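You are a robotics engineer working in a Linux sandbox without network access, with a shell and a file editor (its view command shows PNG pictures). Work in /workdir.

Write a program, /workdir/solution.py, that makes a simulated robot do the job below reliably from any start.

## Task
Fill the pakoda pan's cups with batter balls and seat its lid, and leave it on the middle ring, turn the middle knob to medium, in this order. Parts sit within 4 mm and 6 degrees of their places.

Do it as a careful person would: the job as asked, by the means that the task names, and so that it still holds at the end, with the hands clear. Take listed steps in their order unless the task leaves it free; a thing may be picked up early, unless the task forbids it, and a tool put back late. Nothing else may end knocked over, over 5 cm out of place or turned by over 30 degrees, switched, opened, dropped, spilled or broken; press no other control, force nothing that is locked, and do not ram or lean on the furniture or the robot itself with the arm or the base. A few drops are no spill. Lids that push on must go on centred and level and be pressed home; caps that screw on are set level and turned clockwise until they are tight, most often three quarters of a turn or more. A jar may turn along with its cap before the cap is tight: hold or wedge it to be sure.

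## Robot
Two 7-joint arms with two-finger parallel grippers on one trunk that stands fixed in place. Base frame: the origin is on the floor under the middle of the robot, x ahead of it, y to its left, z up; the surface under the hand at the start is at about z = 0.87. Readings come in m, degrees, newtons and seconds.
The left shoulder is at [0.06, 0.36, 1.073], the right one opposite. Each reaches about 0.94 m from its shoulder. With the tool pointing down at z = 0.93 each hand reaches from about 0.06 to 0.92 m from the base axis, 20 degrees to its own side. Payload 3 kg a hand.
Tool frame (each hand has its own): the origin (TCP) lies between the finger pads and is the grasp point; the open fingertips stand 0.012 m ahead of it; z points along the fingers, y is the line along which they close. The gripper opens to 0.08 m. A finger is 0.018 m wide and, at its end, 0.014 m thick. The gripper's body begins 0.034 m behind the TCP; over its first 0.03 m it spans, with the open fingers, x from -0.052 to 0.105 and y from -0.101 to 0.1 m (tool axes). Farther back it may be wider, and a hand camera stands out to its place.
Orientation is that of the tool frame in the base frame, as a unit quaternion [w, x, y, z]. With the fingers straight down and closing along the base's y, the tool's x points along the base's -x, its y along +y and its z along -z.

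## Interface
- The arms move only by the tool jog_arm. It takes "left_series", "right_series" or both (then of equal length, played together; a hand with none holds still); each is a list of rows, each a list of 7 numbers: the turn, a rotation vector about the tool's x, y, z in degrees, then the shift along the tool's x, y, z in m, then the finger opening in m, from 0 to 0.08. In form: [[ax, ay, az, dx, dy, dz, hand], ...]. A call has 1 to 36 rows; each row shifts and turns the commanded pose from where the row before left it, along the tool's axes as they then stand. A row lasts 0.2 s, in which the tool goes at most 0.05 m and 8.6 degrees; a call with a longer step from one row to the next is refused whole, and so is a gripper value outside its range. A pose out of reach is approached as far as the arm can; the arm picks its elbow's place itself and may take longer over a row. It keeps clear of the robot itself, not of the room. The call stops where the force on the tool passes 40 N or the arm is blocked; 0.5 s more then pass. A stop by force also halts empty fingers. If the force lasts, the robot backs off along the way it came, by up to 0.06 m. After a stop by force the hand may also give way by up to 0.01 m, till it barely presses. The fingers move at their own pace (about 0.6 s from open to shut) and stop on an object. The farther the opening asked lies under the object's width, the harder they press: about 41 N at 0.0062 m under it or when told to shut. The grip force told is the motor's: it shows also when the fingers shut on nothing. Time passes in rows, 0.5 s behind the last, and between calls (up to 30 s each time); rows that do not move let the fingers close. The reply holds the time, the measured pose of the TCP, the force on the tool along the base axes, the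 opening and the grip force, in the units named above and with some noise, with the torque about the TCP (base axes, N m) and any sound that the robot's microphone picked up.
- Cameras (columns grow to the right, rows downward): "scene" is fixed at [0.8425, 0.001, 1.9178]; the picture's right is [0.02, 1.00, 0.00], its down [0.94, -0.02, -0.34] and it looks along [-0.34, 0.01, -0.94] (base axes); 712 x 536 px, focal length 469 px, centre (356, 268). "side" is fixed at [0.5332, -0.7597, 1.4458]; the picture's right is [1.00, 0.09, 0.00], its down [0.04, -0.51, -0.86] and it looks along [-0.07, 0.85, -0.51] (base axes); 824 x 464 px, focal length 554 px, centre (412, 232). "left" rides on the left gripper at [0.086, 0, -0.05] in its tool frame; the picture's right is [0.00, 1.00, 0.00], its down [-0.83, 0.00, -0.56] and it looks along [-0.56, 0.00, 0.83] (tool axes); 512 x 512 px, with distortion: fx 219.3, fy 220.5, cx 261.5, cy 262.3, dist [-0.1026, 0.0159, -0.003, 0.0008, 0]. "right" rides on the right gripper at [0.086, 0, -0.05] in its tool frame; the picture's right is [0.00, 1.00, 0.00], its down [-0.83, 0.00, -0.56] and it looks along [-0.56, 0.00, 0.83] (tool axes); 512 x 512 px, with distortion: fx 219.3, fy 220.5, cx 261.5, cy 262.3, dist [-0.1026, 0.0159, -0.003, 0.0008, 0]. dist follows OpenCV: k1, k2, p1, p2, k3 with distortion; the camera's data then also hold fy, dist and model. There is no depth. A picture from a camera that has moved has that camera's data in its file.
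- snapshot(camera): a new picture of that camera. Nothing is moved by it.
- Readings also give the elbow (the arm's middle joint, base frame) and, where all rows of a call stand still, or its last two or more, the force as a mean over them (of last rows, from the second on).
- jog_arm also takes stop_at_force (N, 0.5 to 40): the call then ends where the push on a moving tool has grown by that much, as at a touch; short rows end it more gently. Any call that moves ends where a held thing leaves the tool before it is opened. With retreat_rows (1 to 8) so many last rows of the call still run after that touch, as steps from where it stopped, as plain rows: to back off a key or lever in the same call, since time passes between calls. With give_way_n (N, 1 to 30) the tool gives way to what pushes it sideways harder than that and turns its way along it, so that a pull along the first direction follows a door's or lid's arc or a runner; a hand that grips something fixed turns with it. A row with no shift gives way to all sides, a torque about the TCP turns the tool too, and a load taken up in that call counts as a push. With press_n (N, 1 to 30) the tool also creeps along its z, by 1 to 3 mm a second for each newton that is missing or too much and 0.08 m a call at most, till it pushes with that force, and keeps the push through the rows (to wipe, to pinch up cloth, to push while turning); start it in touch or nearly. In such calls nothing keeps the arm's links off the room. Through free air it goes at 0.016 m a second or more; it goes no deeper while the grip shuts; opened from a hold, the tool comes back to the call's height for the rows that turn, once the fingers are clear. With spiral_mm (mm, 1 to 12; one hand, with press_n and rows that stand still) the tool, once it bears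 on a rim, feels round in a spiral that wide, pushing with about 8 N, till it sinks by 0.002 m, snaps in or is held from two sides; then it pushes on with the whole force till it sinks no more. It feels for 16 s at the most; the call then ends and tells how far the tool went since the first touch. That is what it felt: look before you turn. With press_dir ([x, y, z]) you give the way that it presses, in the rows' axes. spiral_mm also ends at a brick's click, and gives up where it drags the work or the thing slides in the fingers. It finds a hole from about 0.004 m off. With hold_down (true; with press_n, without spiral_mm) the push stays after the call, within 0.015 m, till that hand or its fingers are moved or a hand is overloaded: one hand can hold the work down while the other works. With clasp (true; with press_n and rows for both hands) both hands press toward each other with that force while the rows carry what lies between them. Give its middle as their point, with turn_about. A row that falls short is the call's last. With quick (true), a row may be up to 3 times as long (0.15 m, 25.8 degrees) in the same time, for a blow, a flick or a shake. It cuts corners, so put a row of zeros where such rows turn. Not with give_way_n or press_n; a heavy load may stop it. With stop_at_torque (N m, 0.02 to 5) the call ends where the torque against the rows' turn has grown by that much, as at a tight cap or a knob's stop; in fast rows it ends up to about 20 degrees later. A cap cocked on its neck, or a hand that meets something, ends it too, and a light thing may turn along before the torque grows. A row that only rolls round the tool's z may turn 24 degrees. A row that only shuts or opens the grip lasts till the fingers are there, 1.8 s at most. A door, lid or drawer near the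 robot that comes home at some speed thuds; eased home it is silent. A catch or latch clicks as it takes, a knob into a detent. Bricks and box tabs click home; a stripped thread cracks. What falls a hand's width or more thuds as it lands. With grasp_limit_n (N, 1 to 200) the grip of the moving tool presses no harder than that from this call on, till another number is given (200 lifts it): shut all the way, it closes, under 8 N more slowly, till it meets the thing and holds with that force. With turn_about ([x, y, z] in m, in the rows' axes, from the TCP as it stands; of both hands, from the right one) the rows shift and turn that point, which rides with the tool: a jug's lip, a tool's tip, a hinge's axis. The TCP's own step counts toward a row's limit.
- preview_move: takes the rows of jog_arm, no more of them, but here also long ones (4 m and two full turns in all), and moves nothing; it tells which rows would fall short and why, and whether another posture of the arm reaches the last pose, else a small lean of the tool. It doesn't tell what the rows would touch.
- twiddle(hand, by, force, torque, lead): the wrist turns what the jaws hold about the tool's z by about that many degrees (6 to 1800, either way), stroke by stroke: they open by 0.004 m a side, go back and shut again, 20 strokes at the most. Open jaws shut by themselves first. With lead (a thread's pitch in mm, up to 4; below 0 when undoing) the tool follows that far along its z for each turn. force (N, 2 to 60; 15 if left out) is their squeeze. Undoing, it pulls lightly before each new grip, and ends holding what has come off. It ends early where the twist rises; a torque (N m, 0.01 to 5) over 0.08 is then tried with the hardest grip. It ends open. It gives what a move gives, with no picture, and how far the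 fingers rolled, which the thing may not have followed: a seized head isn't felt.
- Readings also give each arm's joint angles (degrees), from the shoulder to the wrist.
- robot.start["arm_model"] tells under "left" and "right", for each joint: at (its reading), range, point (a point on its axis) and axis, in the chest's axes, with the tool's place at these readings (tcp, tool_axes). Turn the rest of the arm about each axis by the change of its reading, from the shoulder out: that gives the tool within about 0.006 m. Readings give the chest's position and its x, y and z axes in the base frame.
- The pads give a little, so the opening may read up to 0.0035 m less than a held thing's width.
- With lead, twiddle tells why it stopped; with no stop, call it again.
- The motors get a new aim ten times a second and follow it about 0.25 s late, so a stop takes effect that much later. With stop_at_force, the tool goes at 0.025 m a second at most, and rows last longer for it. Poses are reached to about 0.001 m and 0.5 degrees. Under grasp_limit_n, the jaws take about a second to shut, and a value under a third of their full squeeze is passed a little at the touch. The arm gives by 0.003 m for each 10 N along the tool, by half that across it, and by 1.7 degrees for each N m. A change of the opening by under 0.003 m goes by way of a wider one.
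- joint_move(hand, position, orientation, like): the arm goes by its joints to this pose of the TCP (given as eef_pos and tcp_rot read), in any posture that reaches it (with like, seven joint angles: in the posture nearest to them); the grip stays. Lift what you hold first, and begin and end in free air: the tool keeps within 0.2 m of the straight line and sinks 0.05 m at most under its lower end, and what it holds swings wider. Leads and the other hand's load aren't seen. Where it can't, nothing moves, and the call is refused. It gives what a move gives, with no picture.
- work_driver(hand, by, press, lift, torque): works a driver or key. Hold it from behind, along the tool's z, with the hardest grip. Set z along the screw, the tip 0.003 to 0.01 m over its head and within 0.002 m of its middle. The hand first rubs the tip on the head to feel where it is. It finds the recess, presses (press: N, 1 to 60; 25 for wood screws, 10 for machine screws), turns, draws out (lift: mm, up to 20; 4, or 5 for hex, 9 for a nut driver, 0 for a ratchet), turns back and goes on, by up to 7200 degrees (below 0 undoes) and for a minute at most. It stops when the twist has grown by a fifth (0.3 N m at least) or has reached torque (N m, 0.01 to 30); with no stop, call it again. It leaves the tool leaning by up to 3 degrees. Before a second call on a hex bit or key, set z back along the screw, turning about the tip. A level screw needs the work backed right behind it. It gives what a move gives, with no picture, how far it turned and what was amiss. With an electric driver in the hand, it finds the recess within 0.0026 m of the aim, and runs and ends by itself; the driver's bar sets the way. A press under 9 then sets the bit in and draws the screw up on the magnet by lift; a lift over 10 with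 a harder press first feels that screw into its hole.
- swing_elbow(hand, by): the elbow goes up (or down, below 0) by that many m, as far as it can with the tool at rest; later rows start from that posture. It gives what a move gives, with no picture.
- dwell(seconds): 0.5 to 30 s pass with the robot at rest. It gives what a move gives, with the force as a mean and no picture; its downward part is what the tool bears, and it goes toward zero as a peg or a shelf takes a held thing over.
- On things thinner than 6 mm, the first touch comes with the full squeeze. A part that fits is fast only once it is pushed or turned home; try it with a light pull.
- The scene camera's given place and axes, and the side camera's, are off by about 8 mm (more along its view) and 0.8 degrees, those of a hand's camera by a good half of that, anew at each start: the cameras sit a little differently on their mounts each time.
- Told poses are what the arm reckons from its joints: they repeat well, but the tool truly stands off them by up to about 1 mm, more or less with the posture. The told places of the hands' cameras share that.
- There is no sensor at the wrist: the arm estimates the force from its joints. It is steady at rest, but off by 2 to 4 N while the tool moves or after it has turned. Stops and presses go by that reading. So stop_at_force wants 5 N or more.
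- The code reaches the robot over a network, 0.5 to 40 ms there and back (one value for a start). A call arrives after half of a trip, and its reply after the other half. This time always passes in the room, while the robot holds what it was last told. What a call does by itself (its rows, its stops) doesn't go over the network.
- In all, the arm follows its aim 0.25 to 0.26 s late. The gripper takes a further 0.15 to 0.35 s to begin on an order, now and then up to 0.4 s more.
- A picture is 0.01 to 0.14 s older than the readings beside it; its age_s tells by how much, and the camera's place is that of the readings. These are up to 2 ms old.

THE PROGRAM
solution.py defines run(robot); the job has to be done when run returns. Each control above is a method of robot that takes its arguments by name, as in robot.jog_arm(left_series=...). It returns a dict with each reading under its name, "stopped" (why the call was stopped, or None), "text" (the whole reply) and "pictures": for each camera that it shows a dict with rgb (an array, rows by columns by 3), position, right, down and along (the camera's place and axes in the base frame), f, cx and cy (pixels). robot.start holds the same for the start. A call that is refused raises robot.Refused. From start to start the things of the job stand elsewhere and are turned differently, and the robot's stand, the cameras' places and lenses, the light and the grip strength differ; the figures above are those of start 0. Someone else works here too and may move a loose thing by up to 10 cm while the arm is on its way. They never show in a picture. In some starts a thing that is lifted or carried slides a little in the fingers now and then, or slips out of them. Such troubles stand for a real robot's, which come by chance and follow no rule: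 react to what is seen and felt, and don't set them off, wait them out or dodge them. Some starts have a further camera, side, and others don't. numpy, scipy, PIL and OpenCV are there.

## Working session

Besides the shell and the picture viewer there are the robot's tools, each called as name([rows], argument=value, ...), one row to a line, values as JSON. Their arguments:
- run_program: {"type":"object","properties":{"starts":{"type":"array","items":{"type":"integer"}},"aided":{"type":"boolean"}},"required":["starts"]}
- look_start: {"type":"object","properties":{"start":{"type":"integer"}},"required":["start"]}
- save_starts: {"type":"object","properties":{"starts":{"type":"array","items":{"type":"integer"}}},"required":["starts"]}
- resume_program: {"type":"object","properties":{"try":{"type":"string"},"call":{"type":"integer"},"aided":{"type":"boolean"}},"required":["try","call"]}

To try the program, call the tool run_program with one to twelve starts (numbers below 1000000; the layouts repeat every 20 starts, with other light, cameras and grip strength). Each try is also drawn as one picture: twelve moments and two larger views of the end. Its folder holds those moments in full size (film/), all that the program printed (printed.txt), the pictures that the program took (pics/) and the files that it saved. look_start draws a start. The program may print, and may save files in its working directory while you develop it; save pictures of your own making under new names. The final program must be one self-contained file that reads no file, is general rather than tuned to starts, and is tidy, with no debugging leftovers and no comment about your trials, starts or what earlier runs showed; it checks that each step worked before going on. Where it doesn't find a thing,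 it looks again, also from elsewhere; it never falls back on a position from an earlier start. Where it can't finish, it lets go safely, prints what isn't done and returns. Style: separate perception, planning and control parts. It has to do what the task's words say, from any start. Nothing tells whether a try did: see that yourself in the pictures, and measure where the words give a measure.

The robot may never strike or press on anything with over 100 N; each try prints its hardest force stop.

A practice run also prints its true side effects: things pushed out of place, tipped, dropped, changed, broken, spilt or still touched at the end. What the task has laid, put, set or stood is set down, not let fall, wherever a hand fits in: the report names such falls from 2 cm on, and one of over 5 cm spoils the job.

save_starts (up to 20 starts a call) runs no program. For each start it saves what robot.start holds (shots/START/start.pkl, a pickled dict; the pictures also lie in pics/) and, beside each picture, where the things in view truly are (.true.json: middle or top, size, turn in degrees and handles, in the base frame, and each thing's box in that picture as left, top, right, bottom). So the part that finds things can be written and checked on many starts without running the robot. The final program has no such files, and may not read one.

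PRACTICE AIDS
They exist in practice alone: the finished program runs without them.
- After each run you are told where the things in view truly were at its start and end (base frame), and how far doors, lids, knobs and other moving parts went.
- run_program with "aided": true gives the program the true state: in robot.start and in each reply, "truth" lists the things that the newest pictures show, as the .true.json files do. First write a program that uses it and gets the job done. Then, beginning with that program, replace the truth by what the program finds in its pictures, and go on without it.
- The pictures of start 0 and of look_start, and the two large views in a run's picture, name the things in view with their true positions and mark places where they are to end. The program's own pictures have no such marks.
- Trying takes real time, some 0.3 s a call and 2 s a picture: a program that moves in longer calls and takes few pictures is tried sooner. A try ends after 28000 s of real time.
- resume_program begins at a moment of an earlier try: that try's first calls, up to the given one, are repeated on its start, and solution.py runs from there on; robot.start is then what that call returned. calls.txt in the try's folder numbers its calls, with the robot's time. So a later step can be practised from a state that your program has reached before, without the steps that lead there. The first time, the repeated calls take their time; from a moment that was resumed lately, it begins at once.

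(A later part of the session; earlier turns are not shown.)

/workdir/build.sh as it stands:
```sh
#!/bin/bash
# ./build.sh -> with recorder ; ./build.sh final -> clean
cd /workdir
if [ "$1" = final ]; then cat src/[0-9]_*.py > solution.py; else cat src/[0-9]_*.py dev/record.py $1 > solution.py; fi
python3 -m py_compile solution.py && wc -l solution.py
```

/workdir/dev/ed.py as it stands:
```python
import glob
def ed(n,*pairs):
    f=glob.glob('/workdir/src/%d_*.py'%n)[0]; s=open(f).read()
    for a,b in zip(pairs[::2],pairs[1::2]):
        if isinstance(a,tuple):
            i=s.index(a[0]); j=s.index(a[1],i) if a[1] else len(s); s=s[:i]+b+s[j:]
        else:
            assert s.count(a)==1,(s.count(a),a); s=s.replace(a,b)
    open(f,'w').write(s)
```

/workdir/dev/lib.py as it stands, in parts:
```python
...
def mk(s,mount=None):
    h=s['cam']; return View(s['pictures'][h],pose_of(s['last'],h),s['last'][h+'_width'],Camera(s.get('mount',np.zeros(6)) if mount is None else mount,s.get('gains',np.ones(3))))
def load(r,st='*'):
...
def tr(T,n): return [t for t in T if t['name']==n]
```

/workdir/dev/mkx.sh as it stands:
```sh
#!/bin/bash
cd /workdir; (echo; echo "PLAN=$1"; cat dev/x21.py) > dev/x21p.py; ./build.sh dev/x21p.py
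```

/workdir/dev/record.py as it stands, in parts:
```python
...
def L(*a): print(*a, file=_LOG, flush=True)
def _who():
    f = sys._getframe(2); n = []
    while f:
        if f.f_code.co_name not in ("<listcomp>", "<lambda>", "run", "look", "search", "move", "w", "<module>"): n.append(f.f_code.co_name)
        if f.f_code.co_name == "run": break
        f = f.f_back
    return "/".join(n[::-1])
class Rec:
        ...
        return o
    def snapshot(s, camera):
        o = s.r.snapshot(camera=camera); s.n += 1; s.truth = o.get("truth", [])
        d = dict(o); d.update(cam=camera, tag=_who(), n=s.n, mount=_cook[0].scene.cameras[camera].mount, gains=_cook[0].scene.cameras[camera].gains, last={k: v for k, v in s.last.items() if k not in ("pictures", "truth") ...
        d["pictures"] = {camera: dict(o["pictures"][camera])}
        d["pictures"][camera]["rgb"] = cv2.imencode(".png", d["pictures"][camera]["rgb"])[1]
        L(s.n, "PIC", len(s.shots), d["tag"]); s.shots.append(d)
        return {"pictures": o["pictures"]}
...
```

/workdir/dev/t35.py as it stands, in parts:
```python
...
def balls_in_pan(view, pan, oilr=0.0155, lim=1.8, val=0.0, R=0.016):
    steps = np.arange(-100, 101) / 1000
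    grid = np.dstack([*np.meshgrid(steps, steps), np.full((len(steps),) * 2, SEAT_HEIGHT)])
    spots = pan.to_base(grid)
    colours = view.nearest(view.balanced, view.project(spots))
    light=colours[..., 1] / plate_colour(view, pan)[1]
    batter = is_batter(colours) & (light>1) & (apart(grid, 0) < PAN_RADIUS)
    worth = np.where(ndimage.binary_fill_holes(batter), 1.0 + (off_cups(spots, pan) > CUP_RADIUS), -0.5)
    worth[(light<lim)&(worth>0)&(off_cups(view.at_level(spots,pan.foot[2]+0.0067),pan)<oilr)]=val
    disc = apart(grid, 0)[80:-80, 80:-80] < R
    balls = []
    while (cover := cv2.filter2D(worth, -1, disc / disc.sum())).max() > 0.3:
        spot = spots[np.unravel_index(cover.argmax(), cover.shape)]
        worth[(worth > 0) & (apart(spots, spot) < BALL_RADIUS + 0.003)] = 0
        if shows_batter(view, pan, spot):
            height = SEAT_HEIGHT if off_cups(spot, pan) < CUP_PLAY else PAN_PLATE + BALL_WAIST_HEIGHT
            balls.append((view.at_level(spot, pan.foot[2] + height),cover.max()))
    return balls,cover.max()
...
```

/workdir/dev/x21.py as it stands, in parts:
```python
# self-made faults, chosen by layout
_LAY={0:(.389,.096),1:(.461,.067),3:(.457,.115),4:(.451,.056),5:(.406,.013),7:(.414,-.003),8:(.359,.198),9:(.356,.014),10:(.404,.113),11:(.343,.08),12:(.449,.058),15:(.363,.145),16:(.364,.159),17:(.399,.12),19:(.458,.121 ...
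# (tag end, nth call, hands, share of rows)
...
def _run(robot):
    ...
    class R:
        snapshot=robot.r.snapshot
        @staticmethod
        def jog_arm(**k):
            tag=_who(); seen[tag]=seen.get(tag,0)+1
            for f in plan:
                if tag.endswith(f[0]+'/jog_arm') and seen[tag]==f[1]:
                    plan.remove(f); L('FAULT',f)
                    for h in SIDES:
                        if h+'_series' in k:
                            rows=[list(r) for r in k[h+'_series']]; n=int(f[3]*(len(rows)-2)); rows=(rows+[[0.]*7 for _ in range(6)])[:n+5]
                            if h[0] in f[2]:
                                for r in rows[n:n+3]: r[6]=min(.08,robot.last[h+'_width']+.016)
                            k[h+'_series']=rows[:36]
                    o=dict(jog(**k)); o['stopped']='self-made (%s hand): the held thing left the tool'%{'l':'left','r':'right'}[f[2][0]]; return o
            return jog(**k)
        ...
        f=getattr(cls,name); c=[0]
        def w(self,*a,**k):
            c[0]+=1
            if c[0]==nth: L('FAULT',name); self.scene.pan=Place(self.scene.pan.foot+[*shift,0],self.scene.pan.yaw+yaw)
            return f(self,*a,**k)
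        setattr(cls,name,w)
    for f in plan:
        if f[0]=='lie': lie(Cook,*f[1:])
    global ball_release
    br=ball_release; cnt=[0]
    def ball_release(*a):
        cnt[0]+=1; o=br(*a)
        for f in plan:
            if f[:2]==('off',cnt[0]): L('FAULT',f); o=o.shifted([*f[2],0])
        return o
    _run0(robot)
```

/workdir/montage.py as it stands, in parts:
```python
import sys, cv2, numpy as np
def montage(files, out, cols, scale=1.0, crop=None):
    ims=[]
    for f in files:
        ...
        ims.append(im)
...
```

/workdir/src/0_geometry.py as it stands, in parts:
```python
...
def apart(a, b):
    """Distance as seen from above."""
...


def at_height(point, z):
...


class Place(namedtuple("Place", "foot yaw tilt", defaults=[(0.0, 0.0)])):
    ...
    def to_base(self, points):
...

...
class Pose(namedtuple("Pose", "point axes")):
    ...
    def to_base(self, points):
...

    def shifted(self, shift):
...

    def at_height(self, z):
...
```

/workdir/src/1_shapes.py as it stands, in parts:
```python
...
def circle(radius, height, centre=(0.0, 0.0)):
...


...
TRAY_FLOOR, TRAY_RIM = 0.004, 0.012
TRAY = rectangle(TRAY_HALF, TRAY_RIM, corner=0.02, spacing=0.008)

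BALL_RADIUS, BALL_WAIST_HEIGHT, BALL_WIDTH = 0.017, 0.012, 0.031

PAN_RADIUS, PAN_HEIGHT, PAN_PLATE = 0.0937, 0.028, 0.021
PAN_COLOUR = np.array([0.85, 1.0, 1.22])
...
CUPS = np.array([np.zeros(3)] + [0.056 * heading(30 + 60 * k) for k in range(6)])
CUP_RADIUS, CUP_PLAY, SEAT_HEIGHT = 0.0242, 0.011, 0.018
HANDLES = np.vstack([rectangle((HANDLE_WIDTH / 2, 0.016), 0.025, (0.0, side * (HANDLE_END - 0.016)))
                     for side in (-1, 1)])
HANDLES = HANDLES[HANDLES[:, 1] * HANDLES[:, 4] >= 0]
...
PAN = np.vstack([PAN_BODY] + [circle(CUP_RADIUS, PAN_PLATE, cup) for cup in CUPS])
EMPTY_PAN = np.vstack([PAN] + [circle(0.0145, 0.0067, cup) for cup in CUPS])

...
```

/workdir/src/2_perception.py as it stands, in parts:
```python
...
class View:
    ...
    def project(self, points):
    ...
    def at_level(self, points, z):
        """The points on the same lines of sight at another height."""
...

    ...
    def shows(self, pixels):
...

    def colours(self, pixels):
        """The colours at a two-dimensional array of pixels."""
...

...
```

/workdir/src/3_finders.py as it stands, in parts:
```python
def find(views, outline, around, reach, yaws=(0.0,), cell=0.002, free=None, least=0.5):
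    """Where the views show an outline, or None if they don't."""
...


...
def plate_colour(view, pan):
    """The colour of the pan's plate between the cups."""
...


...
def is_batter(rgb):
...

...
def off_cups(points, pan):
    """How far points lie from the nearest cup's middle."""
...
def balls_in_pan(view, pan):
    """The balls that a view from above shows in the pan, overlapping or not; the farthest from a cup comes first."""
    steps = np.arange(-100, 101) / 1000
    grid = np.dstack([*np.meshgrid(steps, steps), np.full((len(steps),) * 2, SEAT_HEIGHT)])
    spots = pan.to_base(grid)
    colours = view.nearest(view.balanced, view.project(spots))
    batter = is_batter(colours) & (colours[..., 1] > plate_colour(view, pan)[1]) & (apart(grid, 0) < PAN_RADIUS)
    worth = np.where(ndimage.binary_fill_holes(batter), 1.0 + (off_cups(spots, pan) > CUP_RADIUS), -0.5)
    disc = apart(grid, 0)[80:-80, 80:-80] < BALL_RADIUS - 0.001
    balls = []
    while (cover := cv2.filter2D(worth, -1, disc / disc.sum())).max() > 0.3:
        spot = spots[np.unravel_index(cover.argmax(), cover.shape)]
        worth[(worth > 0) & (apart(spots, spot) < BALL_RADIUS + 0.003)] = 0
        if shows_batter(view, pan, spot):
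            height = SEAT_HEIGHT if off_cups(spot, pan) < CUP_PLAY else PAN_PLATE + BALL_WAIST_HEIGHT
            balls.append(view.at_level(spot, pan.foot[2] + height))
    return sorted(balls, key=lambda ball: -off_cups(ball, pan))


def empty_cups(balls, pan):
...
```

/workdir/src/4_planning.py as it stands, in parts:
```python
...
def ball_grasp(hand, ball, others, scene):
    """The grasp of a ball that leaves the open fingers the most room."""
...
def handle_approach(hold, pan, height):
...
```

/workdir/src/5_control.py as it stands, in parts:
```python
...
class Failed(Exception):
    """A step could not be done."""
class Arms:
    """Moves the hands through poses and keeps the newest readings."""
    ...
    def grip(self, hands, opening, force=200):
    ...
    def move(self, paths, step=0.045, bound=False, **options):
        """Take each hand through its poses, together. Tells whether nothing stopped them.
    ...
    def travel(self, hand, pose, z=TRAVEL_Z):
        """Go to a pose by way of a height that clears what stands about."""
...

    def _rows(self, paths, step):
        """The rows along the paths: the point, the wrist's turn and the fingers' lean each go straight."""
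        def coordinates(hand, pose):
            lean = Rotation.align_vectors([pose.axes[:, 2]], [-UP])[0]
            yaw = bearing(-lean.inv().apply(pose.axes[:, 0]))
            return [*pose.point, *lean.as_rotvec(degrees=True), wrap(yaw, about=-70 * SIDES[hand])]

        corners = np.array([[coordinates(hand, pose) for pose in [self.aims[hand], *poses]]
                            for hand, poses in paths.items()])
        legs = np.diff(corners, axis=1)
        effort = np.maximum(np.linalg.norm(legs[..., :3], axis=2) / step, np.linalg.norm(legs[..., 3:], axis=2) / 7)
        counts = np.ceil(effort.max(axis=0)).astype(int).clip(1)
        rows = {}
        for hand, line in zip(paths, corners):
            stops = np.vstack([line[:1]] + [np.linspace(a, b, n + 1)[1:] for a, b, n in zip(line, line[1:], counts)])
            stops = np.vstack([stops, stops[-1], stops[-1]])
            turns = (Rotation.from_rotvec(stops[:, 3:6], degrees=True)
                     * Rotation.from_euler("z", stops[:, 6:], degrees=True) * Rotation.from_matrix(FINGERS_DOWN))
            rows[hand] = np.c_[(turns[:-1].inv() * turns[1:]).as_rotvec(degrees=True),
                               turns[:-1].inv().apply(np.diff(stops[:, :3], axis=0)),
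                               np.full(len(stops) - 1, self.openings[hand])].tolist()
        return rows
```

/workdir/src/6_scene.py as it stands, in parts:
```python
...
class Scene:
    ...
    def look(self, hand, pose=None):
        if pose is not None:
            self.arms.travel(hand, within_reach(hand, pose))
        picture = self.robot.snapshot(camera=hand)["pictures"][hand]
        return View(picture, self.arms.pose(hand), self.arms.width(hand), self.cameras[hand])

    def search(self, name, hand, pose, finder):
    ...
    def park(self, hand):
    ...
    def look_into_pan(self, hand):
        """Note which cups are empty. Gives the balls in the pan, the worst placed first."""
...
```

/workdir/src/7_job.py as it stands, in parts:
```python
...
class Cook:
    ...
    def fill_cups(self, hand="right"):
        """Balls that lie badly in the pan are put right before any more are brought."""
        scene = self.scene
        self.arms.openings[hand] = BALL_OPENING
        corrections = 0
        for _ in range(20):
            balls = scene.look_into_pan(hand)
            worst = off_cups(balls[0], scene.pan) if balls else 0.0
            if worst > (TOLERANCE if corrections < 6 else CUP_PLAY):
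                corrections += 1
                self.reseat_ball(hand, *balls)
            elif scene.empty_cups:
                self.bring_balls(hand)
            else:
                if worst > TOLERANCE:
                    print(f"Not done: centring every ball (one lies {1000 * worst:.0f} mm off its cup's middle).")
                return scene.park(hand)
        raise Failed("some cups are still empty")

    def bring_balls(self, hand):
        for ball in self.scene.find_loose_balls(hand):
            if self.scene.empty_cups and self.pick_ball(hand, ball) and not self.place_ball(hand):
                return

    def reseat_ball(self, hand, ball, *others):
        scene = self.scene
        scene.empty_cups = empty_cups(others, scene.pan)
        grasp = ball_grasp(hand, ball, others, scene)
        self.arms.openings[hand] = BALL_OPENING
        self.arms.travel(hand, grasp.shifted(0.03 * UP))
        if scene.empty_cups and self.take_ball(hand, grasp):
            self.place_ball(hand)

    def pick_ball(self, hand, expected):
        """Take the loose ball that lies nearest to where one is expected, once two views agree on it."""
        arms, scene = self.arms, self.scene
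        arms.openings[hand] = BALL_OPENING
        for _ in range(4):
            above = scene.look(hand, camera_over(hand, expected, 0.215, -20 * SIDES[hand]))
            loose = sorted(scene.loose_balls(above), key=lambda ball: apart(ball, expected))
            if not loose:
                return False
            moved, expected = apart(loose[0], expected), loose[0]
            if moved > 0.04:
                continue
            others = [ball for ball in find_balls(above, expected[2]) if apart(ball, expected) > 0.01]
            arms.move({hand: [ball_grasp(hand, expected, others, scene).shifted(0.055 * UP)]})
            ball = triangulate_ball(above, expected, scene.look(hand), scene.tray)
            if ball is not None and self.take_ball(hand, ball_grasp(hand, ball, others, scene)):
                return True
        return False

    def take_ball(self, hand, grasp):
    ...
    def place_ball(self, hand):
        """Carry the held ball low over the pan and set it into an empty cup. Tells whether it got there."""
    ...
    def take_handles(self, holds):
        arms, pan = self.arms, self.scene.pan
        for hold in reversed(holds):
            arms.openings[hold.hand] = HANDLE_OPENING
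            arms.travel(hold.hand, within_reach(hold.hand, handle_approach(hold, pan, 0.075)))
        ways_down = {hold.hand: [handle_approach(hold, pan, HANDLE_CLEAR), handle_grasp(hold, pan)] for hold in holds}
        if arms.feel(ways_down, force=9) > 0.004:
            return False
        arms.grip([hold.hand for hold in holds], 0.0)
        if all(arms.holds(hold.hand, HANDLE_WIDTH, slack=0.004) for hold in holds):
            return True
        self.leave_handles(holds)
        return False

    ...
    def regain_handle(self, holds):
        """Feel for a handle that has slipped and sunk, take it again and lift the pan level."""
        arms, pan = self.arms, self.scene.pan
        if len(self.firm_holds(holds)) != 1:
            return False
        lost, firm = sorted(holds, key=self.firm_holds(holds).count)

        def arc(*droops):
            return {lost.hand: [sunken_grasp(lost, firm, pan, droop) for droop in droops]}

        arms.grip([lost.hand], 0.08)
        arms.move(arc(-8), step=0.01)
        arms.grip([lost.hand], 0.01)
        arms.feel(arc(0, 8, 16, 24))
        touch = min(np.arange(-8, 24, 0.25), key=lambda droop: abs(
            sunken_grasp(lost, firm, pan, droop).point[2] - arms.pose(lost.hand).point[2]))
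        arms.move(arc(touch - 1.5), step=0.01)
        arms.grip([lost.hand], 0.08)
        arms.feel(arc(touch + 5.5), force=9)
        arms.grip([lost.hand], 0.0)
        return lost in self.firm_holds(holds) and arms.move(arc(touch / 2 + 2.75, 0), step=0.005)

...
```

```bash
cd /workdir/dev && python3 - <<'E'
from ed import ed
ed(3,('    batter = is_batter(colours) & (colours[..., 1] > plate_colour','    balls = []'),'''    light = colours[..., 1] / plate_colour(view, pan)[1]
    batter = ndimage.binary_fill_holes(is_batter(colours) & (light > 1) & (apart(grid, 0) < PAN_RADIUS))
    maybe_oil = (light < 1.6) & (off_cups(view.at_level(spots, pan.foot[2] + OIL_HEIGHT), pan) < OIL_RADIUS + 0.001)
    worth = np.select([~batter, maybe_oil, off_cups(spots, pan) < CUP_RADIUS], [-0.5, 0.0, 1.0], 2.0)
    disc = apart(grid, 0)[80:-80, 80:-80] < 0.99 * BALL_RADIUS
''')
ed(1,'SEAT_HEIGHT = 0.0242, 0.011, 0.018\n','SEAT_HEIGHT = 0.0242, 0.011, 0.018\nOIL_RADIUS, OIL_HEIGHT = 0.0145, 0.0067\n','circle(0.0145, 0.0067, cup)','circle(OIL_RADIUS, OIL_HEIGHT, cup)')
ed(5,'    def _rows(','''    def raise_elbow(self, hand):
        self.readings = self.robot.swing_elbow(hand=hand, by=0.3)

    def wound_up(self, hand):
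        """Whether the shoulder has drifted round to near its stop."""
        return abs(self.readings[f"{hand}_joint angles"][0]) > 140

    def unwind(self, hand):
        """Bring the arm into a posture like its first. The hand needs free air about it."""
        self.readings = self.robot.joint_move(hand=hand, like=self.robot.start[f"{hand}_joint angles"],
                                              position=self.readings[f"{hand}_eef_pos"],
                                              orientation=self.readings[f"{hand}_tcp_rot"])

    def _rows(''')
ed(6,'''        if pose is not None:
''','''        if pose is not None:
            if self.arms.wound_up(hand):
                self.park(hand)
                self.arms.unwind(hand)
''')
ed(7,('        corrections = 0','    def bring_balls'),'''        allowances = 4 * [0.0032] + 4 * [TOLERANCE] + 12 * [CUP_PLAY]
        for _ in range(20):
            balls = scene.look_into_pan(hand)
            worst = off_cups(balls[0], scene.pan) if balls else 0.0
            if worst > allowances[0]:
                allowances.pop(0)
                self.reseat_ball(hand, *balls)
            elif scene.empty_cups:
                self.bring_balls(hand)
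            else:
                if worst > TOLERANCE:
                    print(f"Not done: centring every ball (one lies {1000 * worst:.0f} mm off its cup's middle).")
                return scene.park(hand)
        raise Failed("some cups are still empty")

''',('    def reseat_ball','    def pick_ball'),'''    def reseat_ball(self, hand, ball, *others):
        """Slide a ball to the middle of the cup that it lies in, or else bring it to a free one."""
        arms, scene = self.arms, self.scene
        scene.empty_cups = empty_cups(others, scene.pan)
        grasp = ball_grasp(hand, ball, others, scene)
        arms.openings[hand] = BALL_OPENING
        arms.travel(hand, grasp.shifted(0.03 * UP))
        if scene.empty_cups and self.take_ball(hand, grasp):
            cup = min(scene.pan.to_base(CUPS[scene.empty_cups]), key=lambda middle: apart(middle, ball))
            if apart(cup, ball) < CUP_PLAY:
                arms.move({hand: [grasp.shifted(at_height(cup - ball, 0))]}, step=0.002, bound=True)
                arms.grip([hand], BALL_RELEASE)
            else:
                self.place_ball(hand)

''','''        ways_down = {hold.hand: [handle_approach(hold, pan, HANDLE_CLEAR)''','''            arms.raise_elbow(hold.hand)
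        ways_down = {hold.hand: [handle_approach(hold, pan, HANDLE_CLEAR)''','arc(touch + 5.5)','arc(touch + 4.8)','touch / 2 + 2.75','touch / 2 + 2.4')
s=open('record.py').read()
s=s.replace("    def snapshot(s, camera):","""    def _other(s, name, **k):
        h = k["hand"]; b = s.last[h + "_joint angles"]; o = s.last = getattr(s.r, name)(**k); s.n += 1
        L(s.n, "%.1f" % o["t"], _who(), h, b, ">", o[h + "_joint angles"], o[h + "_eef_pos"], o["stopped"]); return o
    def swing_elbow(s, **k): return s._other("swing_elbow", **k)
    def joint_move(s, **k): return s._other("joint_move", **k)
    def snapshot(s, camera):""")
open('record.py','w').write(s)
s=open('x21.py').read()
s=s.replace("        snapshot=robot.r.snapshot","        snapshot=robot.r.snapshot; swing_elbow=robot.r.swing_elbow; joint_move=robot.r.joint_move").replace("15:(.363","14:(.408,-.039),15:(.363").replace("    global ball_release","    if ('noswing',0) in plan: Arms.raise_elbow=lambda *a:None\n    global ball_release")
open('x21.py','w').write(s)
E
cat > t39.py <<'E'
from lib import *
import re,os
def shift2(before, after, ring, wire=2, half=0.006, mask=True):
    bars = SUPPORT_FRAME[SUPPORT_FRAME[:, 0] < -0.11]
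    if wire: bars=np.vstack([bars]+[[[x,0,-0.002,0,1] for x in np.arange(-0.2,-0.115,0.008/wire)]])
    across = np.c_[bars[:, 3:], np.zeros(len(bars))]
    strips = ring + bars[:, None, :3] + across[:, None] * np.linspace(-half, half, 9)[:, None]
    def pattern(view, shift):
        px=view.project(strips + shift)
        light = view.colours(px).mean(axis=2)
        light -= light.mean(axis=1, keepdims=True)
        return (view.shows(px).all(axis=1,keepdims=True) if mask else 1)*light / (np.linalg.norm(light, axis=1, keepdims=True) + 10)
    known = pattern(before, 0)
    shifts = np.array(list(product(range(-40, 41), range(-15, 16), [0]))) / 1000
    return max(shifts, key=lambda shift: (known * pattern(after, shift)).sum())
for d in sorted(os.listdir('/workdir/runs')):
    m=re.match(r'(\d+)_start(\d+)',d)
    if not m or int(m[1]) not in (13,14,17,18): continue
    S=load(int(m[1]),int(m[2])); b=[s for s in S if 'find_ring' in s['tag']]
    if not b: continue
    b=b[-1]; r0=np.array(tr(b['truth'],'middle ring')[0]['top']); B=mk(b); ring=find([B],BURNER,r0,0.01).foot
    A=[s for s in S if 'find_pan_on_hob' in s['tag']]
    for s in (A if d=='018_start7' else A[:1]+A[-1:]):
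        t=tr(s['truth'],'middle ring'); t=(np.array(t[0]['top'])-r0)[:2]*1000 if t else np.zeros(2); V=mk(s)
        o=[shift2(B,V,ring,**k)[:2]*1000 for k in (dict(wire=0,mask=False),dict(wire=0),dict(),dict(wire=3,half=.008))]
        if max(np.abs(t).max(),np.abs(o).max())>1.5: print(d,s['n'],t,*o)
E
python3 t39.py
```

```text
018_start5 161 [ 4. 11.] [ 4. 12.] [ 4. 12.] [ 4. 12.] [ 4. 11.]
018_start5 190 [ 4. 11.] [ 4. 12.] [ 4. 12.] [ 4. 12.] [ 4. 11.]
018_start7 162 [0. 0.] [-1.  5.] [16.  4.] [-1.  1.] [0. 1.]
018_start7 170 [0. 0.] [0. 4.] [0. 4.] [-1.  0.] [1. 1.]
018_start7 193 [0. 0.] [0. 5.] [-1.  4.] [-1.  0.] [1. 0.]
018_start7 201 [0. 0.] [0. 5.] [-1.  4.] [-1.  1.] [1. 1.]
```

```bash
cd /workdir/dev && python3 - <<'E'
from ed import ed
ed(1,'''spacing=0.008)

FRYING_PAN_RADIUS''','''spacing=0.008)
SUPPORT_WIRE = np.array([[x, 0.0, -0.002, 0.0, 1.0] for x in np.linspace(-0.2, -0.115, 32)])
SUPPORT_FRONT = np.vstack([SUPPORT_FRAME[SUPPORT_FRAME[:, 0] < -0.11], SUPPORT_WIRE])

FRYING_PAN_RADIUS''')
ed(3,('    bars = SUPPORT_FRAME','    known = pattern'),'''    across = np.pad(SUPPORT_FRONT[:, 3:], ((0, 0), (0, 1)))
    strips = ring + SUPPORT_FRONT[:, None, :3] + across[:, None] * np.linspace(-0.008, 0.008, 9)[:, None]

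    def pattern(view, shift):
        pixels = view.project(strips + shift)
        light = view.colours(pixels).mean(axis=2) * view.shows(pixels).all(axis=1, keepdims=True)
        light -= light.mean(axis=1, keepdims=True)
        return light / (np.linalg.norm(light, axis=1, keepdims=True) + 10)

''')
E
./mkx.sh "{1:[('off',2,(.006,0)),('off',7,(0,-.006))],7:[('off',1,(0,.006)),('off',4,(-.005,.004))],11:[('place_ball/carry',6,'r',.85)],14:[('noswing',0)],9:[('carry_pan/lead_pan',1,'r',.75)],8:[('carry_pan/lead_pan',1,'lr',.3)],10:[('carry_pan/lead_pan',2,'lr',.6)],15:[]}"
```

```text
1526 solution.py
```

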